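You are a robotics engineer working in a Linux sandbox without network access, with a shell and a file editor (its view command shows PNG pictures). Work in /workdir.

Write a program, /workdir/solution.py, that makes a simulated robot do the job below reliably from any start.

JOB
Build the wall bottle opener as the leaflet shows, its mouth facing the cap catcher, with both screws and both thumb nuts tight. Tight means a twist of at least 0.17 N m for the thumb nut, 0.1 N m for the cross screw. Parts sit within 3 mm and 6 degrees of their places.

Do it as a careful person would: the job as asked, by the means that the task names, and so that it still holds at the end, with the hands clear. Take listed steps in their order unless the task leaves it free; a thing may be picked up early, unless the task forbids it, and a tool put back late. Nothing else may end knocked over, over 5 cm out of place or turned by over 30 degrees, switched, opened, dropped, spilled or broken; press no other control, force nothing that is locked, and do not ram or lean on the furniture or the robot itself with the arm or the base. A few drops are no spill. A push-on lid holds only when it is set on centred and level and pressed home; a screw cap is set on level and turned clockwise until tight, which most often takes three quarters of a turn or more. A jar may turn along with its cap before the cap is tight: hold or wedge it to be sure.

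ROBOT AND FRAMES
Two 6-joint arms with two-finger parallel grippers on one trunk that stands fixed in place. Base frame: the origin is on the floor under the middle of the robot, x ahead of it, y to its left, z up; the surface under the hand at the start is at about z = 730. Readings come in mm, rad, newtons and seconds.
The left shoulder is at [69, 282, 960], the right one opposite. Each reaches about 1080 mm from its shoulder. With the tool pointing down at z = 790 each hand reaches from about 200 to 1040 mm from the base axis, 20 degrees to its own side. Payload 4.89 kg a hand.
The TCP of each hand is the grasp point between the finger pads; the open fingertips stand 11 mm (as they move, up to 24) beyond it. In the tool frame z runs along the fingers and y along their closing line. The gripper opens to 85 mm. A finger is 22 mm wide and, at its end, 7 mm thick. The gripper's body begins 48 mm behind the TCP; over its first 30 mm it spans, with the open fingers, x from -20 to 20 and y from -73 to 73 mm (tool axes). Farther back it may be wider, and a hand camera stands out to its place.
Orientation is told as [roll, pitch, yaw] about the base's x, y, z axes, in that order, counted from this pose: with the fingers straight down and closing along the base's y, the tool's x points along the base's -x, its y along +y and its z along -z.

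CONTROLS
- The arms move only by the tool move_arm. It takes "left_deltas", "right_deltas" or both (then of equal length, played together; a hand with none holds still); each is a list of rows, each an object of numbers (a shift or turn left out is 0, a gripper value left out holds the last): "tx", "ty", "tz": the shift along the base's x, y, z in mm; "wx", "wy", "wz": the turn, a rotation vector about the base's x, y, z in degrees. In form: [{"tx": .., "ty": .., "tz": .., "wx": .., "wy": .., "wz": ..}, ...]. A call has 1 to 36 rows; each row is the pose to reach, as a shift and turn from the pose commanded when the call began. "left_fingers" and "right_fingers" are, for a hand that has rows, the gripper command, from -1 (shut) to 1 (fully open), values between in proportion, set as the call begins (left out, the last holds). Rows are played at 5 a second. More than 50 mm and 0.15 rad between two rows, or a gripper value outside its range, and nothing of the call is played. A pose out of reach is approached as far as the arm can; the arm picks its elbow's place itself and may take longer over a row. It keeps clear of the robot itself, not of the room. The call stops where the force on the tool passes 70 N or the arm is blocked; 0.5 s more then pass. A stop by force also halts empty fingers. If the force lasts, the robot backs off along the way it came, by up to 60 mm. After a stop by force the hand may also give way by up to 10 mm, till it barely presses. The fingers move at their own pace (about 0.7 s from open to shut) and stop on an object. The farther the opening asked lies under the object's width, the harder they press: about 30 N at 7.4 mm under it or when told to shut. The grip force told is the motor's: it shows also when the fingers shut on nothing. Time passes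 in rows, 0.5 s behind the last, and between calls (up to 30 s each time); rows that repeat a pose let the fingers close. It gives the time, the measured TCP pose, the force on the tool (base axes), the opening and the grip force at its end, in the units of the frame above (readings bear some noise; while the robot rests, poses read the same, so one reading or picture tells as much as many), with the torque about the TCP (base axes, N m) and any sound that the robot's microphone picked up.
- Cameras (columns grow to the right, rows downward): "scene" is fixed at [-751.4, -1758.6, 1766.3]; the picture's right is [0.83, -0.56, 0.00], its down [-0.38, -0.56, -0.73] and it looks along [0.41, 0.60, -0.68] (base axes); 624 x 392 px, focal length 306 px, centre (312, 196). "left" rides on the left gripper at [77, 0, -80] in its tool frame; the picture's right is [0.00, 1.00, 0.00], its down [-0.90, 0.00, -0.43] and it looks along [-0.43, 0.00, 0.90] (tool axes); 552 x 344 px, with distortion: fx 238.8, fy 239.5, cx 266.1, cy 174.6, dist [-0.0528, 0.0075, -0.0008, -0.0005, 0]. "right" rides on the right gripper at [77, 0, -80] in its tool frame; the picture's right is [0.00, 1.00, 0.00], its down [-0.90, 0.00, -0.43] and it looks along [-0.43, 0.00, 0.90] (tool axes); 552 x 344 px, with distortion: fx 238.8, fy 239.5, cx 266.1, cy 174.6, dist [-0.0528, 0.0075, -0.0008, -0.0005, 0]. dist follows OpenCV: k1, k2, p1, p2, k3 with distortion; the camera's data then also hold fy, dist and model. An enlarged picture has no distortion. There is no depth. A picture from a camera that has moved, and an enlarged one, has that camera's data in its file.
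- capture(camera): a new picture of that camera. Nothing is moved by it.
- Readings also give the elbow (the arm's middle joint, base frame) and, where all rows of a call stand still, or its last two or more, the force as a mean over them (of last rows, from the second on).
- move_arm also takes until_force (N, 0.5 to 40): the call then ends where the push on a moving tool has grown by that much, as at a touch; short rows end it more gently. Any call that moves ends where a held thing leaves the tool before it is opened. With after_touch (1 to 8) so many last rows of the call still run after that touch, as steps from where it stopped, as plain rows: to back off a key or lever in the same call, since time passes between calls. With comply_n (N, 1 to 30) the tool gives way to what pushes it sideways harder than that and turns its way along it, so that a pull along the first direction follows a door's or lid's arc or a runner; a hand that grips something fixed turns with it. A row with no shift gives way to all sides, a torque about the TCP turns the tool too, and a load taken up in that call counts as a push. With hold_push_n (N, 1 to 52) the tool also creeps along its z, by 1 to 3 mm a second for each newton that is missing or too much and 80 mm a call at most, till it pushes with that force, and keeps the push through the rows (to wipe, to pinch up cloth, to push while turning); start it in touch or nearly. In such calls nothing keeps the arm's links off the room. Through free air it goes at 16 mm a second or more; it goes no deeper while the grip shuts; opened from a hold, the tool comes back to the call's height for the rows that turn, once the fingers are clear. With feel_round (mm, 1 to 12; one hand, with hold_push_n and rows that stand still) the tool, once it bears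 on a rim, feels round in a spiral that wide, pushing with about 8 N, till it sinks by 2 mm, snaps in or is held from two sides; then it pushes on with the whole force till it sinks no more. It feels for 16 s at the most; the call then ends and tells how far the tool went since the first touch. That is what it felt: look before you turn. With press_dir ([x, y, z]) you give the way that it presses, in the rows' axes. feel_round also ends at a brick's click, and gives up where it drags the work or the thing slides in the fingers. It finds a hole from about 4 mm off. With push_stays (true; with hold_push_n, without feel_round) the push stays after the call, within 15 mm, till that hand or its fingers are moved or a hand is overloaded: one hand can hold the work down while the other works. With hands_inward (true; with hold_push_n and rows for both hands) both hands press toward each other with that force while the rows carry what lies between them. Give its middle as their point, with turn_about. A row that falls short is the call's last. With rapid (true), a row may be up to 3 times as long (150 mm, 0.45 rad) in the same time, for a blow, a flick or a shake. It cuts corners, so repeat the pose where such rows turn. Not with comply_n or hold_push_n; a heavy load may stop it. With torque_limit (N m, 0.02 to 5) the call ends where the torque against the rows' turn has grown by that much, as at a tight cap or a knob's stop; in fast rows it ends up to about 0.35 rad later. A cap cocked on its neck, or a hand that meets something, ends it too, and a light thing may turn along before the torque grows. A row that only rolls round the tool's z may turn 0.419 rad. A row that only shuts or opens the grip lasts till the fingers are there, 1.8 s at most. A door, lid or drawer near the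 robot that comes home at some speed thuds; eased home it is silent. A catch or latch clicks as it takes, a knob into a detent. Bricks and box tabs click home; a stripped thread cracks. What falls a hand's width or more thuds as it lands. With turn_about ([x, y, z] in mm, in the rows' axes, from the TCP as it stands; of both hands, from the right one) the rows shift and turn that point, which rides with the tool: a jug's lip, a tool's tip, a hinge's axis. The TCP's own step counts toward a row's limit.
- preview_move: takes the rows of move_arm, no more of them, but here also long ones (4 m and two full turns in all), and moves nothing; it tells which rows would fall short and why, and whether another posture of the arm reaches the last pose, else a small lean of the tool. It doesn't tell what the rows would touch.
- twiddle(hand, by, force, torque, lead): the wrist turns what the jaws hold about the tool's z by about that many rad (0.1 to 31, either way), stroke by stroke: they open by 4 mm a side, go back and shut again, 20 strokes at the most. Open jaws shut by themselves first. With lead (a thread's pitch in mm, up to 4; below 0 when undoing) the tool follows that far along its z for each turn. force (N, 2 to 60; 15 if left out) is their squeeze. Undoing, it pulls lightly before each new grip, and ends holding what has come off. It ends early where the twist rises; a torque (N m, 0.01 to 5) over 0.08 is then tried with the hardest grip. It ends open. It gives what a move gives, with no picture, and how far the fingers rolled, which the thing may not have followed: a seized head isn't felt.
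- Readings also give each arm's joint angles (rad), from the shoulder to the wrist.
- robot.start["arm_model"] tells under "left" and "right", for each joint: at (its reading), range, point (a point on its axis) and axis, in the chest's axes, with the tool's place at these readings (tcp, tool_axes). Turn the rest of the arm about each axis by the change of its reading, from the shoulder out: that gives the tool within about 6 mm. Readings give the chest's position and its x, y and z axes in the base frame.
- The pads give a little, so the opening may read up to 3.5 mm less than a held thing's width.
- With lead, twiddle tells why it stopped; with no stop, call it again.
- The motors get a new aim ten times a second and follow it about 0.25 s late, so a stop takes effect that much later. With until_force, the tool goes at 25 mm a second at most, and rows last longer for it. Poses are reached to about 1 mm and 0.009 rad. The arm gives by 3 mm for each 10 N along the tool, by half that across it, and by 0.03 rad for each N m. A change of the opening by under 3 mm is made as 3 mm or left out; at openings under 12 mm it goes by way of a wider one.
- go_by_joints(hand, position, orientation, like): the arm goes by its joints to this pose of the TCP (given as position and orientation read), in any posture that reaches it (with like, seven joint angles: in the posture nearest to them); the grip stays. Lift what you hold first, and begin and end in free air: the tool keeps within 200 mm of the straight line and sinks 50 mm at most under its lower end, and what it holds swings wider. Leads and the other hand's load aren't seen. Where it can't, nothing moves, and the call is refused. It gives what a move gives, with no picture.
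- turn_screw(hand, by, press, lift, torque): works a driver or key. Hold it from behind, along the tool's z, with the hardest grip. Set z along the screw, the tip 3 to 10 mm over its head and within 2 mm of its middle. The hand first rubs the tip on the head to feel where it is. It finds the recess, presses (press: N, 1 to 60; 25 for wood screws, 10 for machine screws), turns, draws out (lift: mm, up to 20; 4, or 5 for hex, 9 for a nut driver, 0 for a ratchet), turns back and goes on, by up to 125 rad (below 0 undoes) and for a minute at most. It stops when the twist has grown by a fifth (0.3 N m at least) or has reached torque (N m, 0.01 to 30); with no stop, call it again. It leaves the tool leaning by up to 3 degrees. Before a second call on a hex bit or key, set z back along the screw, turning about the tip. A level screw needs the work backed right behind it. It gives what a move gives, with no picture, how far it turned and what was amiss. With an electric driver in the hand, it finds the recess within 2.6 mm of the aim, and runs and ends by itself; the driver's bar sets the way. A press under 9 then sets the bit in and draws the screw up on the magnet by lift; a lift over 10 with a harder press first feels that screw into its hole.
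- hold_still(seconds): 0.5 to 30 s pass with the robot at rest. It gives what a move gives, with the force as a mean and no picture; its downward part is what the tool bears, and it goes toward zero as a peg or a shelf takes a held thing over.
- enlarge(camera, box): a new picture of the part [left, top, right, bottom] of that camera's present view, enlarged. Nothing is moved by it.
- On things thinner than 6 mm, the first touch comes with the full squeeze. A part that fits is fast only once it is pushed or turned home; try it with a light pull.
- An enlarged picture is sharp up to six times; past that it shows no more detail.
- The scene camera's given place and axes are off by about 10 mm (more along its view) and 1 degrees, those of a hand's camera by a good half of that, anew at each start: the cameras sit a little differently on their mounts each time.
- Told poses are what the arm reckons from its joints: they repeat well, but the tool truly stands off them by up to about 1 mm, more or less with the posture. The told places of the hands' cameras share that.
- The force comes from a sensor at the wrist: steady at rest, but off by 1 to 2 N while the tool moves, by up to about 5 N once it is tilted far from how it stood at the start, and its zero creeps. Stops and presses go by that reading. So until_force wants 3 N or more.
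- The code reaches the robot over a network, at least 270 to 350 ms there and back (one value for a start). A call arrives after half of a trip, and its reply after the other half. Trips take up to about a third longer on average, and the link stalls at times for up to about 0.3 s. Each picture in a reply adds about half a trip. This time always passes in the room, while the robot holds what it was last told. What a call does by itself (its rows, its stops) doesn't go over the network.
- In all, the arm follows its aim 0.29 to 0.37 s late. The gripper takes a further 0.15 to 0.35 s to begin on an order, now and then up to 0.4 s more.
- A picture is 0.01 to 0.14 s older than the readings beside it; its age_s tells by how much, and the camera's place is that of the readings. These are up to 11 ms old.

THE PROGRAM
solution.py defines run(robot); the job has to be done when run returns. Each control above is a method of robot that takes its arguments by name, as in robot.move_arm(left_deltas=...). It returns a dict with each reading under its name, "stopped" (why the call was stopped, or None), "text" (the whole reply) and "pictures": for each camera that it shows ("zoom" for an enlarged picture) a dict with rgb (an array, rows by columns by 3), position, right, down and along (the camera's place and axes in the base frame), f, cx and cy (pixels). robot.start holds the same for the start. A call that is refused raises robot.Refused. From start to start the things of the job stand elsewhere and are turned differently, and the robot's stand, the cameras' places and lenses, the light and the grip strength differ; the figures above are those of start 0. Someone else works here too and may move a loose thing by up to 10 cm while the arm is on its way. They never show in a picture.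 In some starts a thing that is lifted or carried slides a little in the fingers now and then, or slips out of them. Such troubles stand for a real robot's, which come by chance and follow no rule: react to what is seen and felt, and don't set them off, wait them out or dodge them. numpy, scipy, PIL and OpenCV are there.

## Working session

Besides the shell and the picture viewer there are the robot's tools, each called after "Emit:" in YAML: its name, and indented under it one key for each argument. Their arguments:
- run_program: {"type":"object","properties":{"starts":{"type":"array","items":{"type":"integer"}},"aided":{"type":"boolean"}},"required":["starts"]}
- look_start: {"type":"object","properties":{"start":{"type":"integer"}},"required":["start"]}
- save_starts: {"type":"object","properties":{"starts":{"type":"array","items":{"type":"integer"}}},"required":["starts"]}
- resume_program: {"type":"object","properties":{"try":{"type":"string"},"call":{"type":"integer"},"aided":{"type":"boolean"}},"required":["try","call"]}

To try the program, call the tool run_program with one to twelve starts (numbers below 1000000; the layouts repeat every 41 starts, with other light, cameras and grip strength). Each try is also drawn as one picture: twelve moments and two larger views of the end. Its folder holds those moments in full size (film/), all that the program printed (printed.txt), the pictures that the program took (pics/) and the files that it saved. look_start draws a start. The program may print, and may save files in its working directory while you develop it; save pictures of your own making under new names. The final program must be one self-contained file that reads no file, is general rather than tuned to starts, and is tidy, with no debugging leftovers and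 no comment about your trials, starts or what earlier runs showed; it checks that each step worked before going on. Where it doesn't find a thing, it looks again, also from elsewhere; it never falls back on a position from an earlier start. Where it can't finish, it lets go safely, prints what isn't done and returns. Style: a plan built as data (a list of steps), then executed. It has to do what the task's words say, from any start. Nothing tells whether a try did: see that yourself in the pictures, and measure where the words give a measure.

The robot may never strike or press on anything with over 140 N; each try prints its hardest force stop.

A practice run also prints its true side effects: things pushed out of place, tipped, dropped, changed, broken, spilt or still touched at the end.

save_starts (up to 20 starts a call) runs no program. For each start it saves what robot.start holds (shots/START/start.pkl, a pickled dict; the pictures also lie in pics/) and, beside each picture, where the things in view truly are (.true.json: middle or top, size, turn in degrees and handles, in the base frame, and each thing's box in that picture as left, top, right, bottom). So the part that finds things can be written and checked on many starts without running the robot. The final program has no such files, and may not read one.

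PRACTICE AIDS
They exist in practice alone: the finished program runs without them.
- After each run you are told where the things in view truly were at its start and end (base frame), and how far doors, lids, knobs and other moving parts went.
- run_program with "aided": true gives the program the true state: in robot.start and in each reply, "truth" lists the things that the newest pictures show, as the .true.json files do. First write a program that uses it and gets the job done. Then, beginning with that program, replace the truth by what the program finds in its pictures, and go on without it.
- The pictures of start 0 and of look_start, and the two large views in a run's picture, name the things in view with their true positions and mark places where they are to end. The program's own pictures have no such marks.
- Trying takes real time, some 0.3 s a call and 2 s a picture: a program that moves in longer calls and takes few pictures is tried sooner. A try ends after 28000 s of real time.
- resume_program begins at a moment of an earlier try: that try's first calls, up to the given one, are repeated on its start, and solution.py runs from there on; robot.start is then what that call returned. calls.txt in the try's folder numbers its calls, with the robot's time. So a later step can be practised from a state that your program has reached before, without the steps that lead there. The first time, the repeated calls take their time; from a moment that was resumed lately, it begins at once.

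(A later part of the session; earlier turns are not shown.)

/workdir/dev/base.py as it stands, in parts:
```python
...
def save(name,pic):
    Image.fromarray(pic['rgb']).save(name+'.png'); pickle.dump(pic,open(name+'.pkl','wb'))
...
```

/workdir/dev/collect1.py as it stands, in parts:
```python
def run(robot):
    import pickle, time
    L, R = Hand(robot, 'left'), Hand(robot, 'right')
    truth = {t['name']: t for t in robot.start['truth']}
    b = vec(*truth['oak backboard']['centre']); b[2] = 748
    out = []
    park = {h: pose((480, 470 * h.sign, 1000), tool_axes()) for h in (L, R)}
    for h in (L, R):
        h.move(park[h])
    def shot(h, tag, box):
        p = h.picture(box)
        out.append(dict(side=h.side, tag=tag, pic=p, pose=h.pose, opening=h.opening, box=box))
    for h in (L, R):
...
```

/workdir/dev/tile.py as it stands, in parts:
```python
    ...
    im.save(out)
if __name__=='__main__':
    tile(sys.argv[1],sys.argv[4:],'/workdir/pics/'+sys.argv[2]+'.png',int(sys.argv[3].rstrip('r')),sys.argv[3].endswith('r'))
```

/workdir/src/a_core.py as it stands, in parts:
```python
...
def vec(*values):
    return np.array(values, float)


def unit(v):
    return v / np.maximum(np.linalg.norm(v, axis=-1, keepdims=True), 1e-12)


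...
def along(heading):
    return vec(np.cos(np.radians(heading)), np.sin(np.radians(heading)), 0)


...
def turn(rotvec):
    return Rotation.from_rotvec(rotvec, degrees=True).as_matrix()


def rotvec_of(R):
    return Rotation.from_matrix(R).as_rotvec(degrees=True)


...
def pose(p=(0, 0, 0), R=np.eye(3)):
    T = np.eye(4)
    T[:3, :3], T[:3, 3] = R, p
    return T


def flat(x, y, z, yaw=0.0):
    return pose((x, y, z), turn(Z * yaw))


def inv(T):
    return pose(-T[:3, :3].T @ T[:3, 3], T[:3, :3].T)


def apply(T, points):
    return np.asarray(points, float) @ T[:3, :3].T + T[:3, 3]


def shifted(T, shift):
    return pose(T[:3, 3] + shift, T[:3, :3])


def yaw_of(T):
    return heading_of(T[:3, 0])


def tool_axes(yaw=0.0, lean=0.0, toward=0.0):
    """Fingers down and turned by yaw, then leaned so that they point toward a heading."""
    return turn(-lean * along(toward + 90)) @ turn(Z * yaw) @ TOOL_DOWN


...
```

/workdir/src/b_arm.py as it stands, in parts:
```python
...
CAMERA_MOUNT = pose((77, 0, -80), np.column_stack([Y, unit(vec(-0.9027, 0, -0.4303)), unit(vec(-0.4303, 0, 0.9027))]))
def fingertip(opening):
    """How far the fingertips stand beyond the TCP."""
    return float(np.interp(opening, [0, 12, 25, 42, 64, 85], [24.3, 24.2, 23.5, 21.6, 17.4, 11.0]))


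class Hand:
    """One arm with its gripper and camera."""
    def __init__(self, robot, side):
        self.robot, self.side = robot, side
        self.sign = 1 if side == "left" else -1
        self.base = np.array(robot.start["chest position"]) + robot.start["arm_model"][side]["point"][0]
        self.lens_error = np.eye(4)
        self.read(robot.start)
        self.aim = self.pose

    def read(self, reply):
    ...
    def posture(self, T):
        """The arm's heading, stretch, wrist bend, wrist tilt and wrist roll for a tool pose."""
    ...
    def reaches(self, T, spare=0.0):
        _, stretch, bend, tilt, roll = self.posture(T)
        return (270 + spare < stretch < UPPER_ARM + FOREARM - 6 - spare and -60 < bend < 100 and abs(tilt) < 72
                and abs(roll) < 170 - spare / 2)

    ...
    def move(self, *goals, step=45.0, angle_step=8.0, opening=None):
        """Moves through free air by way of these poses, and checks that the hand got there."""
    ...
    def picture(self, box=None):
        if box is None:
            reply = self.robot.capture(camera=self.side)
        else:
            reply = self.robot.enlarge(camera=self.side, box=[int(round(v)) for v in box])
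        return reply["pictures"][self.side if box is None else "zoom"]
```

View /workdir/pics/a.png

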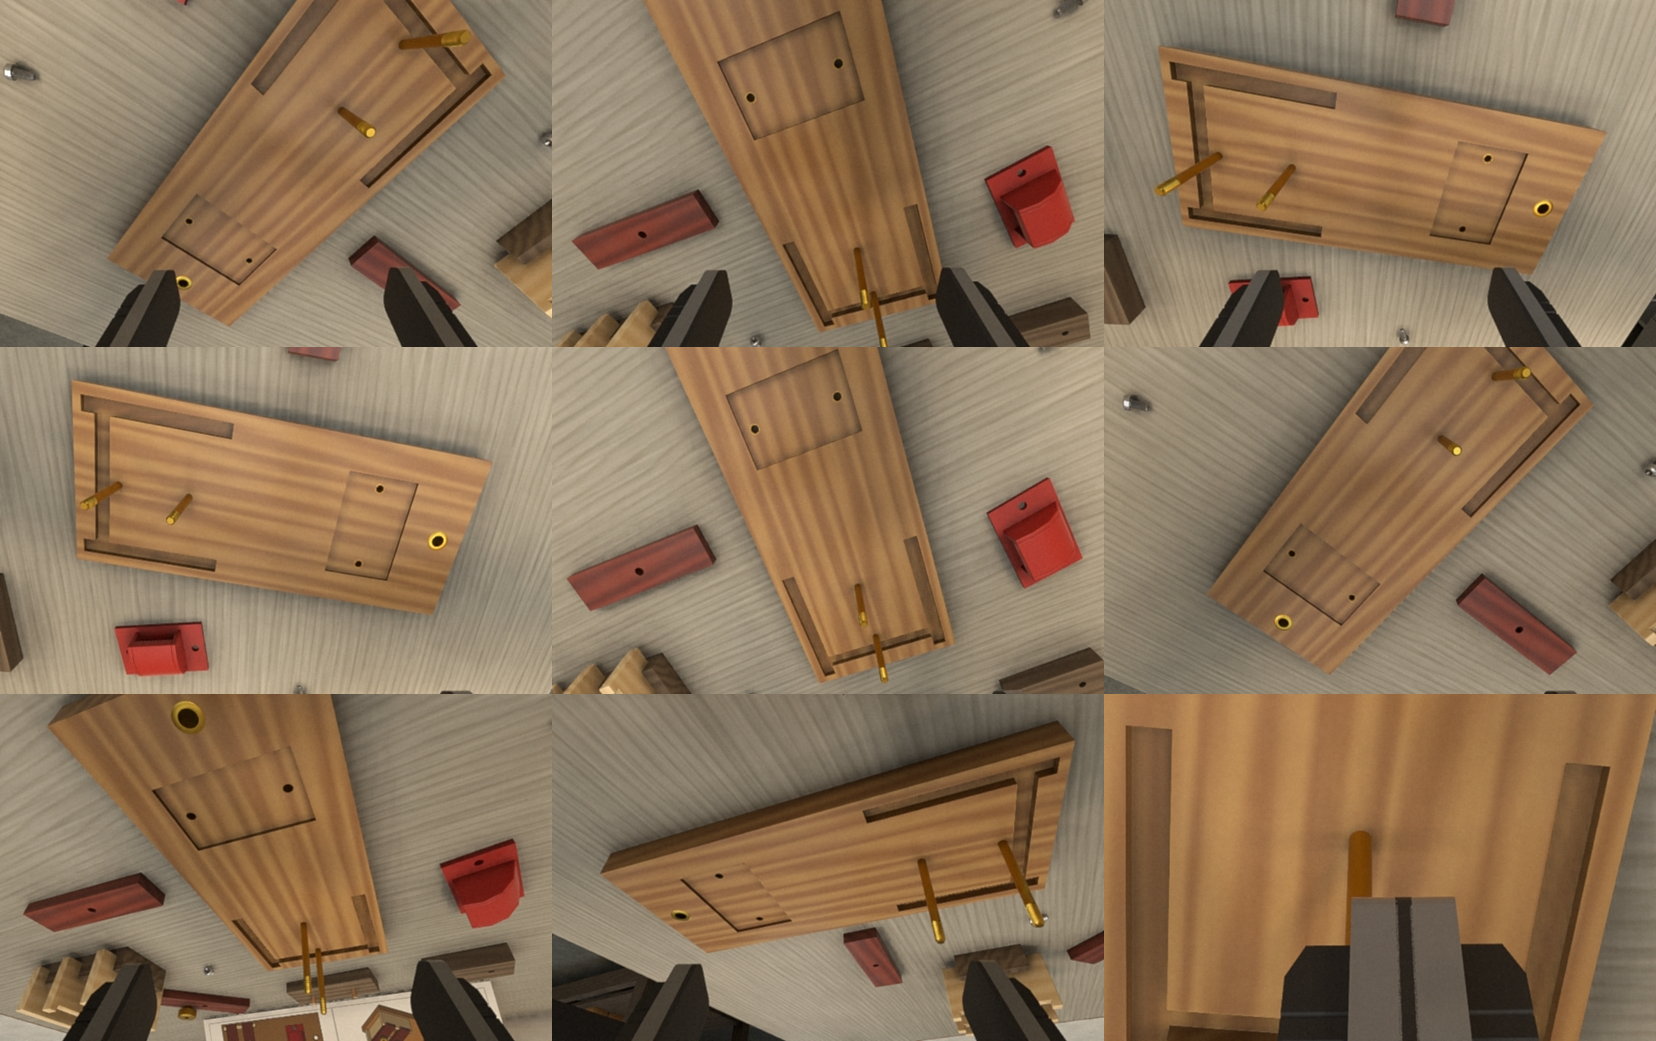

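```bash
cd /workdir
cat > src/c_view.py <<'E'


# ---------------------------------------------------------------------------------------------------------------------
# Pictures, and fitting known shapes to them
# ---------------------------------------------------------------------------------------------------------------------


def block(x, y, z):
    """A box as its low and its high corner, from its three ranges."""
    return np.array([sorted(x), sorted(y), sorted(z)], float).T


def hidden(points, eye, boxes):
    """Which points lie behind or in one of the boxes, seen from the eye."""
    out = np.zeros(len(points), bool)
    ray = points - eye
    ray = np.where(np.abs(ray) < 1e-9, 1e-9, ray)
    for low, high in boxes:
        a, b = (low - eye) / ray, (high - eye) / ray
        enter, leave = np.minimum(a, b).max(1), np.maximum(a, b).min(1)
        out |= (enter < leave) & (enter < 1) & (leave > 0)
    return out


def finger_boxes(opening, margin=0.0):
    """The fingers and their links, in the tool frame."""
    tip, m = fingertip(opening), margin
    boxes = [block((-20 - m, 20 + m), (-45 - m, 45 + m), (-80, -48 + m))]
    for s in (-1, 1):
        inner = opening / 2 - m
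        boxes += [block((-11 - m, 11 + m), (s * inner, s * (opening / 2 + 7.5 + m)), (tip - 38, tip + m)),
                  block((-8 - m, 8 + m), (s * inner, s * (opening / 2 + 14 + m)), (tip - 38, tip - 6 + m)),
                  block((-20 - m, 20 + m), (s * max(inner - 30, 0), s * (opening / 2 + 24 + m)), (-70, tip - 37 + m)),
                  block((-14 - m, 14 + m), (0, s * (50 + 0.27 * opening + m)), (-80, tip - 45 + m))]
    return boxes


class View:
    """An undistorted picture with its camera's place and what stands in front of it."""

    def __init__(self, picture, lens_error, opening):
        self.rgb = picture["rgb"].astype(np.float32)
        self.f, self.middle = picture["f"], vec(picture["cx"], picture["cy"])
        axes = np.column_stack([picture["right"], picture["down"], picture["along"]])
        self.told = pose(picture["position"], Rotation.from_matrix(axes).as_matrix())
        self.frame = self.told @ lens_error
        self.tool = self.told @ inv(CAMERA_MOUNT)
        self.screens = [(self.tool, finger_boxes(opening, 1.5))]
        self.tone = cv2.GaussianBlur(np.log(self.rgb + 25), (0, 0), 0.8)

    @property
    def eye(self):
        return self.frame[:3, 3]

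    def project(self, points):
        p = apply(inv(self.frame), points)
        return self.f * p[..., :2] / np.maximum(p[..., 2:], 1) + self.middle - 0.5

    def rays(self, pixels):
        xy = (np.asarray(pixels, float) + 0.5 - self.middle) / self.f
        return np.concatenate([xy, np.ones_like(xy[..., :1])], -1) @ self.frame[:3, :3].T

    def at_height(self, pixels, z):
        ray = self.rays(pixels)
        return self.eye + ray * (z - self.eye[2]) / ray[..., 2:]

    def scale(self, point):
        """Pixels for each mm at a point."""
        return self.f / apply(inv(self.frame), point)[..., 2]

    def sees(self, points, border=3):
        uv = self.project(points)
        seen = np.all((uv > border) & (uv < vec(*self.rgb.shape[1::-1]) - 1 - border), axis=1)
        for T, boxes in self.screens:
            seen &= ~hidden(apply(inv(T), points), apply(inv(T), self.eye), boxes)
        return seen

    def sample(self, image, uv):
        uv = uv.astype(np.float32)
        return cv2.remap(image, uv[..., 0], uv[..., 1], cv2.INTER_LINEAR, borderMode=cv2.BORDER_REPLICATE)

    def steps(self, uv, normal, reach):
        """How strongly the colour changes along each normal, for offsets within the reach."""
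        offsets = np.arange(-np.ceil(reach) - 1, np.ceil(reach) + 1.1, 0.5)
        line = uv[:, None] + normal[:, None] * offsets[None, :, None]
        tangent = normal[:, None, ::-1] * vec(1, -1)
        tones = sum(self.sample(self.tone, line + k * tangent) for k in (-1.5, 0, 1.5)) / 3
        change = tones[:, 2:] - tones[:, :-2]
        grey = change.mean(2, keepdims=True)
        return offsets[1:-1], np.sqrt(grey[..., 0] ** 2 + 6 * ((change - grey) ** 2).mean(2))


class Shape:
    """The edges of a rigid thing, in its own frame, and the boxes that hide them."""

    def __init__(self):
        self.rows = np.zeros((0, 4, 3))
        self.boxes = []

    def line(self, a, b, face_a=Z, face_b=Z, spacing=2.5, inset=1.0):
        a, b = vec(*a), vec(*b)
        length = np.linalg.norm(b - a)
        at = np.linspace(inset, length - inset, max(2, int(length / spacing)))
        self.rows = np.r_[self.rows, [[a + s * unit(b - a), unit(b - a), face_a, face_b] for s in at]]

    def ring(self, centre, radius, count=20, face=Z):
        spokes = [along(a) for a in np.arange(count) * 360 / count]
        self.rows = np.r_[self.rows, [[centre + radius * s, np.cross(Z, s), face, face] for s in spokes]]

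    def rim(self, x, y, z):
        corners = [(x[0], y[0], z), (x[1], y[0], z), (x[1], y[1], z), (x[0], y[1], z)]
        for a, b in zip(corners, corners[1:] + corners[:1]):
            self.line(a, b)

    def solid(self, x, y, z, foot=True):
        """The twelve edges of a box, or the eight above its foot."""
        box = block(x, y, z)
        self.boxes.append(box + [[0.2], [-0.2]])
        for axis, i, j in itertools.product(range(3), (0, 1), (0, 1)):
            u, v = (axis + 1) % 3, (axis + 2) % 3
            a, b = box.copy()
            a[u] = b[u] = box[i, u]
            a[v] = b[v] = box[j, v]
            if foot or b[2] > box[0, 2]:
                self.line(a, b, np.eye(3)[u] * (2 * i - 1), np.eye(3)[v] * (2 * j - 1))

    def edges(self, eye):
        """The points and directions of the edges that show from an eye."""
        points, tangents, face_a, face_b = self.rows.transpose(1, 0, 2)
        sight = unit(eye - points)
        shows = np.maximum((sight * face_a).sum(1), (sight * face_b).sum(1)) > 0.05
        shows &= ~hidden(points, eye, self.boxes)
        return points[shows], tangents[shows]


def nudge(T, delta):
    return T @ pose(delta[:3], turn(delta[3:]))


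def match_edges(view, shape, T, reach):
    """Finds the picture's edge across each edge point of the shape, within so many mm."""
    points, tangents = shape.edges(apply(inv(T), view.eye))
    seen = view.sees(apply(T, points))
    points, tangents = points[seen], tangents[seen]
    if len(points) == 0:
        return points, np.zeros((0, 2)), np.zeros(0), np.zeros(0)
    uv = view.project(apply(T, points))
    normal = unit(view.project(apply(T, points + 0.2 * tangents)) - uv)[:, ::-1] * vec(1, -1)
    reach = max(reach * view.scale(apply(T, points.mean(0))), 2.0)
    offsets, step = view.steps(uv, normal, reach)
    peaks = (step[:, 1:-1] >= step[:, :-2]) & (step[:, 1:-1] > step[:, 2:])
    worth = np.sqrt(step[:, 1:-1]) * peaks * np.exp(-(offsets[1:-1] / reach) ** 2)
    best, row = worth.argmax(1) + 1, np.arange(len(uv))
    before, peak, after = step[row, best - 1], step[row, best], step[row, best + 1]
    offset = offsets[best] + 0.25 * (after - before) / np.maximum(2 * peak - before - after, 1e-6)
    weight = np.clip((peak - 0.012) / 0.05, 0, 1) * peaks[row, best - 1]
    return points, normal, (uv * normal).sum(1) + offset * (weight > 0), weight


@dataclass
class Fit:
    pose: np.ndarray
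    support: float
    count: int


FLAT, LEVEL, FREE = (50, 50, 0, 0, 0, 50), (50, 50, 50, 0, 0, 50), (50,) * 6


def fit(views, shape, start, slack=FLAT, reaches=(5, 3, 2, 1, 0.7), lens_slack=(0,) * 6):
    """Moves a shape till its edges lie on the pictures' edges. Slack is the likely error of the start along and about
    each of the shape's axes; with lens_slack the camera's place on its hand is found as well."""
    sigma = vec(*slack, *lens_slack)
    free = np.flatnonzero(sigma)
    frames = [view.frame for view in views]
    delta = np.zeros(12)

    def misses(d, matches):
        out = []
        for view, frame, (points, normal, target, _) in zip(views, frames, matches):
            view.frame = nudge(frame, d[6:])
            out.append((view.project(apply(nudge(start, d[:6]), points)) * normal).sum(1) - target)
        return np.concatenate(out)

    for reach in reaches:
        matches = [match_edges(view, shape, nudge(start, delta[:6]), reach) for view in views]
        weight = np.concatenate([m[3] for m in matches])
        if len(weight) < 8:
            return Fit(start, 0.0, 0)
        pixel = np.concatenate([np.full(len(m[3]), view.scale(start[:3, 3])) for view, m in zip(views, matches)])
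        slope = np.column_stack([misses(delta + 0.01 * np.eye(12)[i], matches) for i in free])
        miss = misses(delta, matches)
        slope = (slope - miss[:, None]) / 0.01
        change = np.zeros(len(free))
        for width in (1.0, 0.6, 0.4, 0.3, 0.3):
            trust = weight / (1 + ((miss + slope @ change) / np.maximum(width * reach * pixel, 0.5)) ** 2) ** 2
            normal_matrix = slope.T @ (slope * trust[:, None]) + np.diag(sigma[free] ** -2.0)
            change = -np.linalg.solve(normal_matrix, slope.T @ (trust * miss) + delta[free] / sigma[free] ** 2)
        delta[free] += change
        miss = misses(delta, matches)
    agrees = np.abs(miss) < np.maximum(0.5 * reaches[-1] * pixel, 0.9)
    return Fit(nudge(start, delta[:6]), float(np.mean(agrees * np.minimum(2 * weight, 1))), len(miss))
E
cat > dev/cal1.py <<'E'
import pickle,glob,sys
exec(open('/workdir/src/a_core.py').read()); exec(open('/workdir/src/b_arm.py').read()); exec(open('/workdir/src/c_view.py').read())
np.set_printoptions(precision=2,suppress=True,linewidth=200)
D=dict(top=18,L=150,W=65,px0=-102.3,px1=-49.7,pw=40.3,pd=2,hy=30,hr=2.8,hx=-76,gx=-132,gr=4.5,gR=7.5,g0=36,g1=142,gi=46.7,go=57.3,b0=124,b1=134.6)
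def board(d):
    s=Shape(); t=d['top']
    s.rim((-d['L'],d['L']),(-d['W'],d['W']),t)
    n=[len(s.rows)]
    def ln(a,b,cnt):
        a,b=vec(*a),vec(*b); u=unit(b-a)
        s.rows=np.r_[s.rows,[[a+(b-a)*q,u,Z,Z] for q in (np.arange(cnt)+.5)/cnt]]
    s.rows=s.rows[:0]
    for sg in (-1,1):
        ln((-148,sg*d['W'],t),(148,sg*d['W'],t),80); ln((sg*d['L'],-63,t),(sg*d['L'],63,t),40)
        ln((-100,sg*d['pw'],t),(-52,sg*d['pw'],t),20)
        ln((39,sg*d['go'],t),(139,sg*d['go'],t),40); ln((39,sg*d['gi'],t),(120,sg*d['gi'],t),30)
        ln((d['g0'],sg*48,t),(d['g0'],sg*56,t),6); ln((d['g1'],sg*48,t),(d['g1'],sg*56,t),6)
        s.ring(vec(d['hx'],sg*d['hy'],t-d['pd']),d['hr'],16)
    for k in ('px0','px1'): ln((d[k],-38,t),(d[k],38,t),30)
    for k in ('b0','b1'): ln((d[k],-45,t),(d[k],45,t),35)
    s.ring(vec(d['gx'],0,t),d['gr'],20); s.ring(vec(d['gx'],0,t),d['gR'],20)
    return s
def draw(view,shape,T,scale=2):
    im=cv2.resize(view.rgb.astype(np.uint8),None,fx=scale,fy=scale,interpolation=cv2.INTER_CUBIC)
    p,_=shape.edges(apply(inv(T),view.eye)); p=apply(T,p); p=p[view.sees(p)]
    for u in (view.project(p)+.5)*scale-.5: cv2.circle(im,tuple(np.round(u*16).astype(int)),14,(0,255,255),-1,cv2.LINE_AA,4)
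    return im
if __name__=='__main__':
  sets=[]
  for r in sorted(glob.glob('/workdir/runs/008*')):
    d=pickle.load(open(r+'/data.pkl','rb')); b=d['truth']['oak backboard']
    for side in ('left','right'):
        V=[View(s['pic'],np.eye(4),s['opening']) for s in d['shots'] if s['side']==side and s['tag']=='cal']
        T=flat(*b['centre'][:2],730,b['yaw'])
        f=fit(V,board(D),T,LEVEL,(10,8,6,4,3,2,2,1.5,1),(6,6,6,.7,.7,.7))
        e=inv(V[0].told)@V[0].frame
        print(r[-8:],side,len(V),f.pose[:3,3],round(yaw_of(f.pose),2),b['centre'],round(f.support,2),e[:3,3],rotvec_of(e[:3,:3]))
        sets.append((V,f.pose))
  pickle.dump(sets,open('/tmp/sets.pkl','wb'))
  from PIL import Image
  V,T=sets[2]
  Image.fromarray(np.hstack([draw(V[i],board(D),T) for i in (2,7)])).save('/workdir/pics/a.png')
E
python dev/cal1.py
```

```text
8_start0 left 8 [742.74  69.14 731.66] -89.58 [744.0, 70.0, 771.0] 0.87 [-1.11  3.24 -1.47] [ 0.37 -0.35  0.03]
8_start0 right 8 [744.67  70.86 731.47] -89.51 [744.0, 70.0, 771.0] 0.82 [-3.27  4.83 -1.93] [ 0.22 -0.14 -0.61]
_start12 left 8 [613.75  10.13 731.13] -5.72 [612.0, 10.0, 771.0] 0.83 [-3.09 -6.12  0.04] [0.05 0.35 0.26]
_start12 right 8 [612.63  10.65 731.94] -5.89 [612.0, 10.0, 771.0] 0.85 [ 1.95  2.03 -1.3 ] [-0.03 -0.21 -0.64]
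_start24 left 8 [519.84  57.88 732.09] 115.66 [519.0, 58.0, 771.0] 0.85 [0.15 4.18 9.67] [-0.24 -0.49 -0.02]
_start24 right 8 [519.14  58.76 732.05] 116.04 [519.0, 58.0, 771.0] 0.85 [ 0.26 -2.21 -9.95] [-0.04 -0.48 -0.79]
8_start5 left 8 [618.44  70.29 732.61] 78.34 [617.0, 71.0, 771.0] 0.85 [ 0.74  1.73 -4.59] [-0.29 -0.1  -0.06]
8_start5 right 8 [617.84  71.86 732.74] 78.63 [617.0, 71.0, 771.0] 0.85 [ -0.58   2.4  -13.6 ] [ 0.31 -0.11  0.44]
```

View /workdir/pics/a.png

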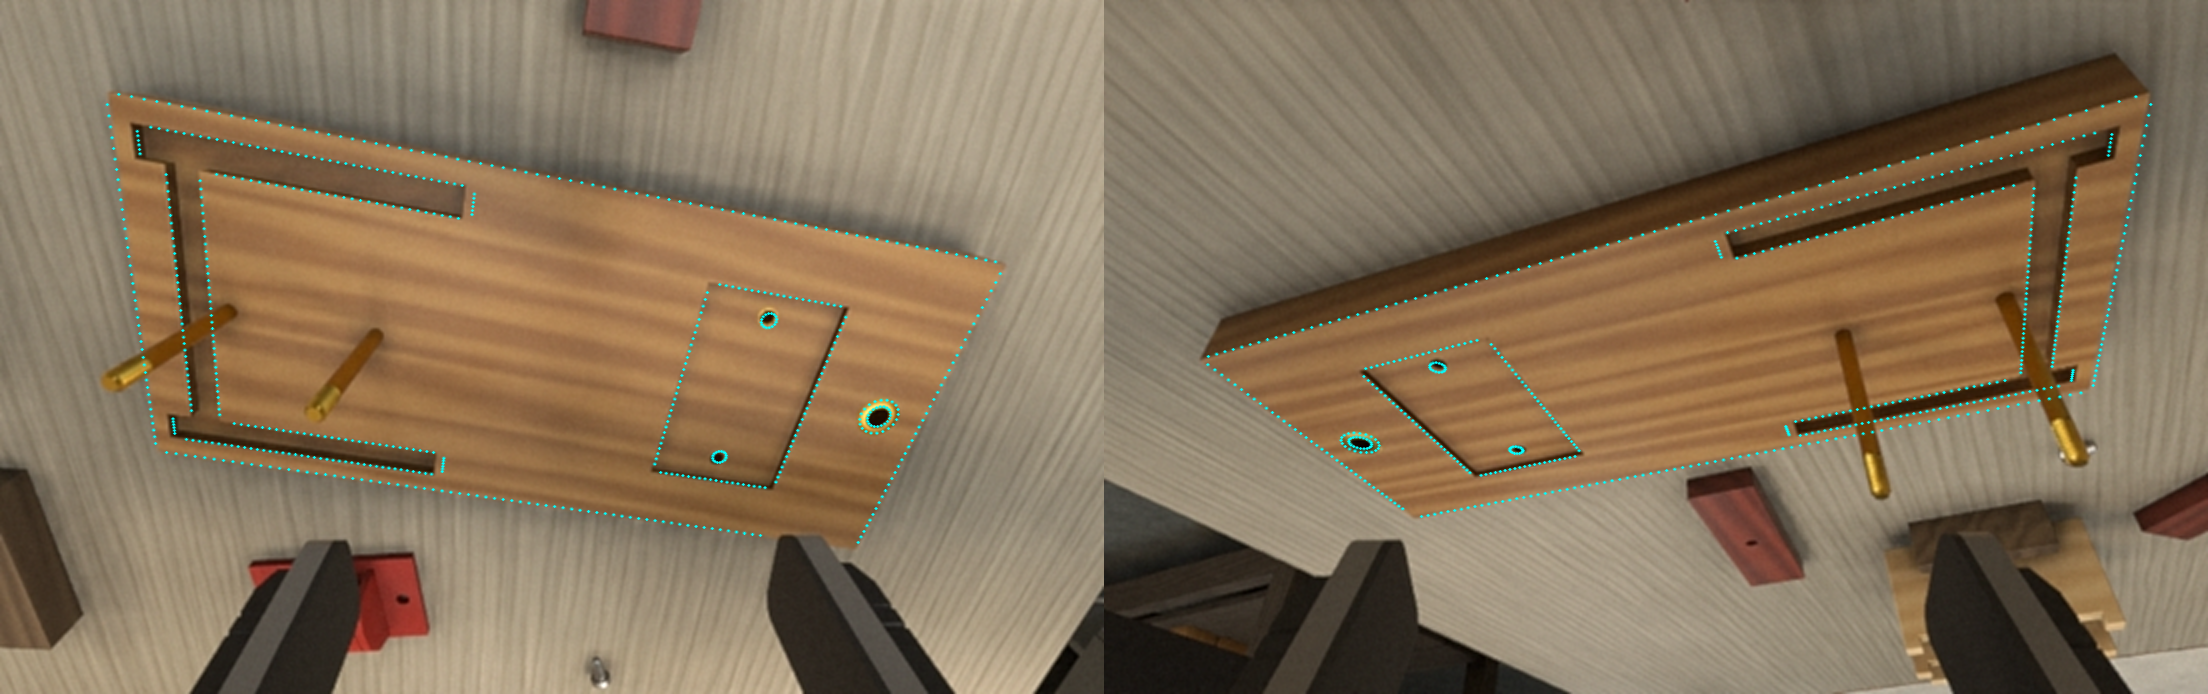

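```bash
cd /workdir; cat > dev/cal2.py <<'E'
exec(open('/workdir/dev/cal1.py').read().split("if __name__")[0])
sets=pickle.load(open('/tmp/sets.pkl','rb'))
D.update(top=20,g0=39.5,g1=143.5,hy=30.5)
keys=[k for k in D if k not in('top','L')]
sets=[[V,shifted(T,-2*Z),1.0,np.zeros(2)] for V,T in sets]
for it in range(4):
    reach=(2,1.2,0.8,0.7)[it]
    S=board(D); M=[]
    for V,T,_,_ in sets:
        m=[]
        for v in V:
            pts,n,tg,w=match_edges(v,S,T,reach)
            idx=[int(np.argmin(np.abs(S.rows[:,0]-p).sum(1))) for p in pts]
            m.append((idx,n,tg,w))
        M.append(m)
    NP=13
    def res1(k,x,P):
        V,T=sets[k][:2]; out=[]
        TT=nudge(T,x[:6]*vec(1,1,1,0,0,1))
        for v,(idx,n,tg,w) in zip(V,M[k]):
            fr=v.frame; f=v.f; v.frame=nudge(fr,x[6:12]); v.f=f*(1+x[12]/100)
            out.append(((v.project(apply(TT,P[idx]))*n).sum(1)-tg)*np.sqrt(w)); v.frame=fr; v.f=f
        return np.concatenate(out)
    P0=S.rows[:,0]; dP=[(board({**D,k:D[k]+.01}).rows[:,0]-P0) for k in keys]
    n=len(keys)+NP*len(sets); H=np.eye(n)*1e-3; g=np.zeros(n); rms=[]
    for k in range(len(sets)):
        r=res1(k,np.zeros(NP),P0); J=np.zeros((len(r),n))
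        for i in range(len(keys)): J[:,i]=(res1(k,np.zeros(NP),P0+dP[i])-r)/.01
        for i in range(NP): J[:,len(keys)+k*NP+i]=(res1(k,np.eye(NP)[i]*.01,P0)-r)/.01
        w=1/(1+(r/(reach))**2)**2; H+=J.T@(J*w[:,None]); g+=J.T@(w*r); rms.append(np.median(np.abs(r)))
    x=-np.linalg.solve(H,g)
    for i,k in enumerate(keys): D[k]+=x[i]
    for k,s in enumerate(sets):
        y=x[len(keys)+k*NP:][:NP]; s[1]=nudge(s[1],y[:6]*vec(1,1,1,0,0,1)); s[2]*=1+y[12]/100
        for v in s[0]: v.frame=nudge(v.frame,y[6:12]); v.f*=1+y[12]/100
    print(np.array(rms))
print({k:round(float(v),2) for k,v in D.items()})
for V,T,f,_ in sets:
    e=inv(V[0].told)@V[0].frame
    per=[fit([v],board(D),T,FLAT,(1,.7,.7)).pose for v in V]
    print(T[:3,3],round(yaw_of(T),2),round(f,4),e[:3,3],rotvec_of(e[:3,:3]),'perview',np.array([np.linalg.norm(p[:3,3]-T[:3,3]) for p in per]))
pickle.dump((sets,D),open('/tmp/sets2.pkl','wb'))
E
python dev/cal2.py
```

```text
[0.24 0.33 0.32 0.22 0.22 0.25 0.26 0.29]
[0.15 0.24 0.22 0.15 0.15 0.15 0.18 0.19]
[0.14 0.23 0.21 0.15 0.15 0.14 0.18 0.19]
[0.14 0.23 0.21 0.15 0.15 0.14 0.18 0.19]
{'top': 20.0, 'L': 150.0, 'W': 65.1, 'px0': -101.63, 'px1': -48.34, 'pw': 40.67, 'pd': 2.67, 'hy': 31.0, 'hr': 2.42, 'hx': -74.94, 'gx': -131.07, 'gr': 4.48, 'gR': 7.85, 'g0': 39.73, 'g1': 144.18, 'gi': 46.63, 'go': 57.31, 'b0': 124.77, 'b1': 135.17}
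[742.73  69.94 729.74] -89.62 1.002 [-1.28  3.27 -2.12] [ 0.36 -0.32  0.07] perview [0.12 0.11 0.04 0.12 0.07 0.24 0.09 0.2 ]
[744.64  71.38 729.44] -89.5 1.0013 [-3.3   4.7  -2.47] [ 0.19 -0.13 -0.59] perview [0.35 0.17 0.09 0.11 0.13 0.21 0.13 0.13]
[613.23  10.22 729.23] -5.68 1.0006 [-3.16 -6.3  -0.38] [0.01 0.37 0.2 ] perview [0.24 0.1  0.14 0.17 0.19 0.16 0.26 0.1 ]
[612.05  10.72 729.84] -5.99 1.0023 [ 2.18  1.96 -1.92] [-0.03 -0.26 -0.57] perview [0.04 0.09 0.26 0.34 0.11 0.16 0.07 0.13]
[520.06  57.41 730.04] 115.74 1.0012 [-0.14  4.12  9.21] [-0.24 -0.42 -0.08] perview [0.04 0.09 0.16 0.16 0.07 0.05 0.03 0.1 ]
[519.38  58.2  730.31] 116.05 1.0016 [  0.43  -2.07 -10.82] [-0.05 -0.51 -0.83] perview [0.08 0.03 0.06 0.2  0.09 0.08 0.09 0.24]
[618.32  69.69 730.58] 78.43 1.0001 [ 0.71  1.66 -4.66] [-0.31 -0.09 -0.15] perview [0.15 0.09 0.16 0.3  0.23 0.02 0.19 0.25]
[617.7   71.16 730.7 ] 78.6 1.0028 [ -0.44   2.43 -14.53] [ 0.32 -0.14  0.45] perview [0.1  0.32 0.13 0.23 0.19 0.34 0.13 0.14]
```

```bash
cd /workdir; cat > dev/cal3.py <<'E'
exec(open('/workdir/dev/cal1.py').read().split("if __name__")[0])
from PIL import Image
sets,D=pickle.load(open('/tmp/sets2.pkl','rb'))
D.update(W=65,px0=-101.6,px1=-48.4,pw=40.6,pd=3,hy=31,hr=2.5,hx=-75,gx=-131,gr=4.5,gR=8,g0=39.6,g1=144.4,gi=46.6,go=57.4,b0=124.6,b1=135.4)
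def plane_img(v,T,u,w,res):
    U,W=np.meshgrid(np.arange(u[0],u[1],1/res),np.arange(w[0],w[1],1/res))
    P=apply(T,np.stack([U,W,0*U],-1)); return v.sample(v.rgb,v.project(P))
ims=[];k=0; cal={}
for r in sorted(glob.glob('/workdir/runs/008*')):
    d=pickle.load(open(r+'/data.pkl','rb')); b=d['truth']['oak backboard']
    for side in ('left','right'):
        row=[]
        for name,sub,slack in (('all',range(8),LEVEL),('0-5',range(6),LEVEL),('0,1,2,6',(0,1,2,6),LEVEL),('0,2,4,6',(0,2,4,6),LEVEL),('012 z',(0,1,2),(50,50,.5,0,0,50))):
            V=[View(s['pic'],np.eye(4),s['opening']) for s in d['shots'] if s['side']==side and s['tag']=='cal']
            V=[V[i] for i in sub]
            f=fit(V,board(D),flat(*b['centre'][:2],730,b['yaw']),slack,(10,8,6,4,3,2,2,1.5,1,.7,.7),(6,6,6,.7,.7,.7))
            e=inv(V[0].told)@V[0].frame
            s=[s for s in d['shots'] if s['side']==side and s['tag']=='fing'][0]
            v=View(s['pic'],e,0)
            # plane x=10 in tool frame: u=y, w=z
            Tp=v.tool@pose((10,0,0),np.column_stack([Y,Z,X]))
            im=plane_img(v,Tp,(-16,16),(8,30),10)
            g=im.mean(2); col=g[20:100].mean(0); c=slice(140,180); wgt=np.maximum(np.median(col[110:210])*.8-col[c],0); y0=(np.arange(320)[c]*wgt).sum()/wgt.sum()/10-16
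            prof=ndimage.gaussian_filter1d(np.log(im[:,int((y0+16)*10)-3:int((y0+16)*10)+4].mean((1,2))+10),2,order=1); z0=np.argmax(prof[100:])/10+18
            row.append(f'{name}: y {y0:5.2f} z {z0:5.2f} bz {f.pose[2,3]:.1f}')
            if name=='all': ims.append(im); cal[r,side]=(e,f.pose)
        print(' | '.join(row))
pickle.dump(cal,open('/tmp/cal.pkl','wb'))
top=np.vstack([np.hstack(ims[:4]),np.hstack(ims[4:])]).astype(np.uint8)
# studs and grooves
r=sorted(glob.glob('/workdir/runs/008*'))[1]; d=pickle.load(open(r+'/data.pkl','rb')); e,T=cal[r,'left']
V=[View(s['pic'],e,s['opening']) for s in d['shots'] if s['side']=='left' and s['tag']=='cal']
a=plane_img(V[7],T@pose((0,0,0),np.column_stack([X,-Z,Y])),(20,148),(-90,-10),5).astype(np.uint8)
b=plane_img(V[7],T@pose((0,-46.6 if apply(inv(T),V[7].eye)[1]>0 else 46.6,0),np.column_stack([X,-Z,Y])),(20,148),(-90,-10),5).astype(np.uint8)
y=apply(inv(T),V[7].eye)[1]; b=plane_img(V[7],T@pose((0,46.6*np.sign(y),0),np.column_stack([X,-Z,Y])),(20,148),(-50,30),5).astype(np.uint8)
for im in (a,b):
    im[::50,::4]=(0,255,255); im[::4,::50]=(0,255,255)
Image.fromarray(np.vstack([top,np.hstack([a,b])])).save('/workdir/pics/a.png')
E
python dev/cal3.py
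```

```text
all: y -0.04 z 22.80 bz 729.6 | 0-5: y -0.02 z 20.50 bz 732.0 | 0,1,2,6: y -0.04 z 23.30 bz 729.2 | 0,2,4,6: y  0.03 z 23.20 bz 729.3 | 012 z: y -0.09 z 22.40 bz 730.0
all: y  0.07 z 23.40 bz 729.5 | 0-5: y  0.10 z 27.30 bz 725.8 | 0,1,2,6: y  0.13 z 23.30 bz 729.5 | 0,2,4,6: y  0.31 z 23.50 bz 729.8 | 012 z: y  0.01 z 22.70 bz 730.0
all: y  0.13 z 22.20 bz 729.4 | 0-5: y  0.20 z 24.20 bz 727.5 | 0,1,2,6: y -0.08 z 22.10 bz 729.6 | 0,2,4,6: y -0.04 z 21.80 bz 729.9 | 012 z: y -0.09 z 21.40 bz 730.0
all: y -0.04 z 22.60 bz 729.9 | 0-5: y  0.01 z 22.40 bz 718.8 | 0,1,2,6: y -0.13 z 22.50 bz 730.0 | 0,2,4,6: y -0.28 z 22.60 bz 729.9 | 012 z: y -0.04 z 22.40 bz 730.0
all: y  0.56 z 22.00 bz 730.1 | 0-5: y  0.58 z 28.50 bz 737.7 | 0,1,2,6: y  0.47 z 22.30 bz 729.6 | 0,2,4,6: y  0.55 z 22.10 bz 729.9 | 012 z: y  0.51 z 21.90 bz 730.0
all: y -0.17 z 22.60 bz 730.2 | 0-5: y -0.10 z 26.50 bz 726.3 | 0,1,2,6: y -0.12 z 22.60 bz 730.2 | 0,2,4,6: y -0.30 z 22.40 bz 730.3 | 012 z: y -0.14 z 22.70 bz 729.9
all: y  0.14 z 21.60 bz 730.5 | 0-5: y  0.10 z 28.30 bz 724.0 | 0,1,2,6: y  0.08 z 21.40 bz 730.6 | 0,2,4,6: y  0.15 z 21.50 bz 730.5 | 012 z: y -0.06 z 22.10 bz 730.0
all: y  0.10 z 22.30 bz 730.8 | 0-5: y -0.12 z 27.00 bz 725.9 | 0,1,2,6: y -0.03 z 22.00 bz 731.0 | 0,2,4,6: y  0.13 z 22.30 bz 730.8 | 012 z: y  0.03 z 22.80 bz 729.9
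```

View /workdir/pics/a.png

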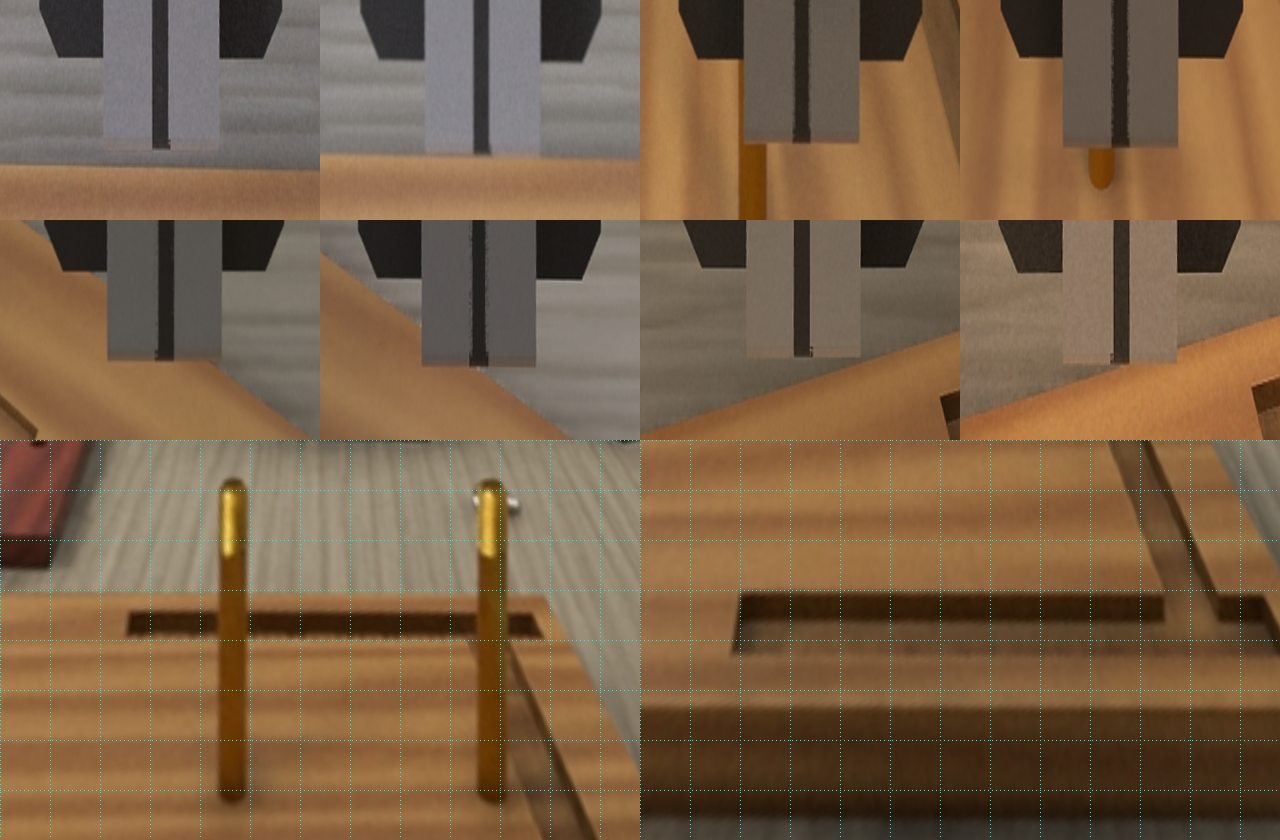

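```bash
cd /workdir
cat > dev/collect2.py <<'E'


def run(robot):
    import pickle
    L, R = Hand(robot, 'left'), Hand(robot, 'right')
    truth = {}
    def note(reply):
        for t in reply.get('truth', []):
            truth[t['name'], tuple(t['centre'])] = t
    note(robot.start)
    out = []
    park = {h: pose((480, 470 * h.sign, 1000), tool_axes()) for h in (L, R)}
    def shot(h, tag, box):
        reply = robot.enlarge(camera=h.side, box=[int(v) for v in box]); note(reply)
        out.append(dict(side=h.side, tag=tag, pic=reply['pictures']['zoom'], pose=h.pose, opening=h.opening, box=box))
    R.move(park[R])
    for h in (L, R):
        for x, y, lean in ((600, 330, 0), (800, 330, 12), (770, 70, 12), (600, 70, 0)):
            h.move(pose((x, y * h.sign, 1060), tool_axes(0, lean)))
            shot(h, 'survey', (106, 4, 426, 204))
        b = [t for t in truth.values() if t['name'] == 'oak backboard']
        if not b:
            note(robot.capture(camera=h.side)); b = [t for t in truth.values() if t['name'] == 'oak backboard']
        b = vec(*b[0]['centre']); b[2] = 750
        c = b.copy()
        while not h.reaches(pose(c + Z * 230, tool_axes()), 5):
            c += 5 * unit((h.base - c) * vec(1, 1, 0))
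        hd = h.posture(pose(c, tool_axes()))[0]
        h.move(pose(c + Z * 230, tool_axes(hd)))
        shot(h, 'cal', (110, 40, 422, 234))
        for yaw in (0, -120, 120):
            h.move(pose(c + Z * 120, tool_axes(hd + yaw)))
            shot(h, 'cal', (46, 20, 486, 294))
        h.move(pose(c + Z * 120, tool_axes(hd)), opening=0)
        shot(h, 'fing', (206, 175, 326, 250))
        h.move(park[h], opening=85)
    sizes = {'thumb nut': 70, 'cross screw': 50, 'cast opener': 120, 'front slat': 160, 'panel rack': 200, 'cross screwdriver': 250}
    for h in (L, R):
        for t in list(truth.values()):
            if t['name'] not in sizes or (t['centre'][1] > 0) != (h is L):
                continue
            c = vec(*t['centre'])
            hd = h.posture(pose(c, tool_axes()))[0]
            z = 845 if sizes[t['name']] < 170 else 900
            for lean, back in ((0, -50), (0, 0), (10, 30), (20, 60), (30, 90), (35, 130), (35, 170)):
                T = pose(np.r_[c[:2], z] - back * along(hd), tool_axes(hd, lean, hd))
                if h.reaches(T, 3) and T[0, 3] < 930:
                    break
            h.move(shifted(h.aim, Z * (900 - h.aim[2, 3])), shifted(T, Z * (900 - z)), T)
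            p = apply(inv(h.pose @ CAMERA_MOUNT), c)
            uv = p[:2] / p[2] * 239 + (266, 174)
            r = sizes[t['name']] / 2 * 239 / p[2]
            shot(h, (t['name'], tuple(t['centre'])), (max(uv[0] - r * 1.6, 0), max(uv[1] - r, 0), min(uv[0] + r * 1.6, 552), min(uv[1] + r, 344)))
        h.move(shifted(h.aim, Z * (900 - h.aim[2, 3])), park[h])
    pickle.dump(dict(shots=out, truth=list(truth.values())), open('data.pkl', 'wb'))
E
cat src/a_core.py src/b_arm.py dev/collect2.py > solution.py
```

```text
(no output)
```

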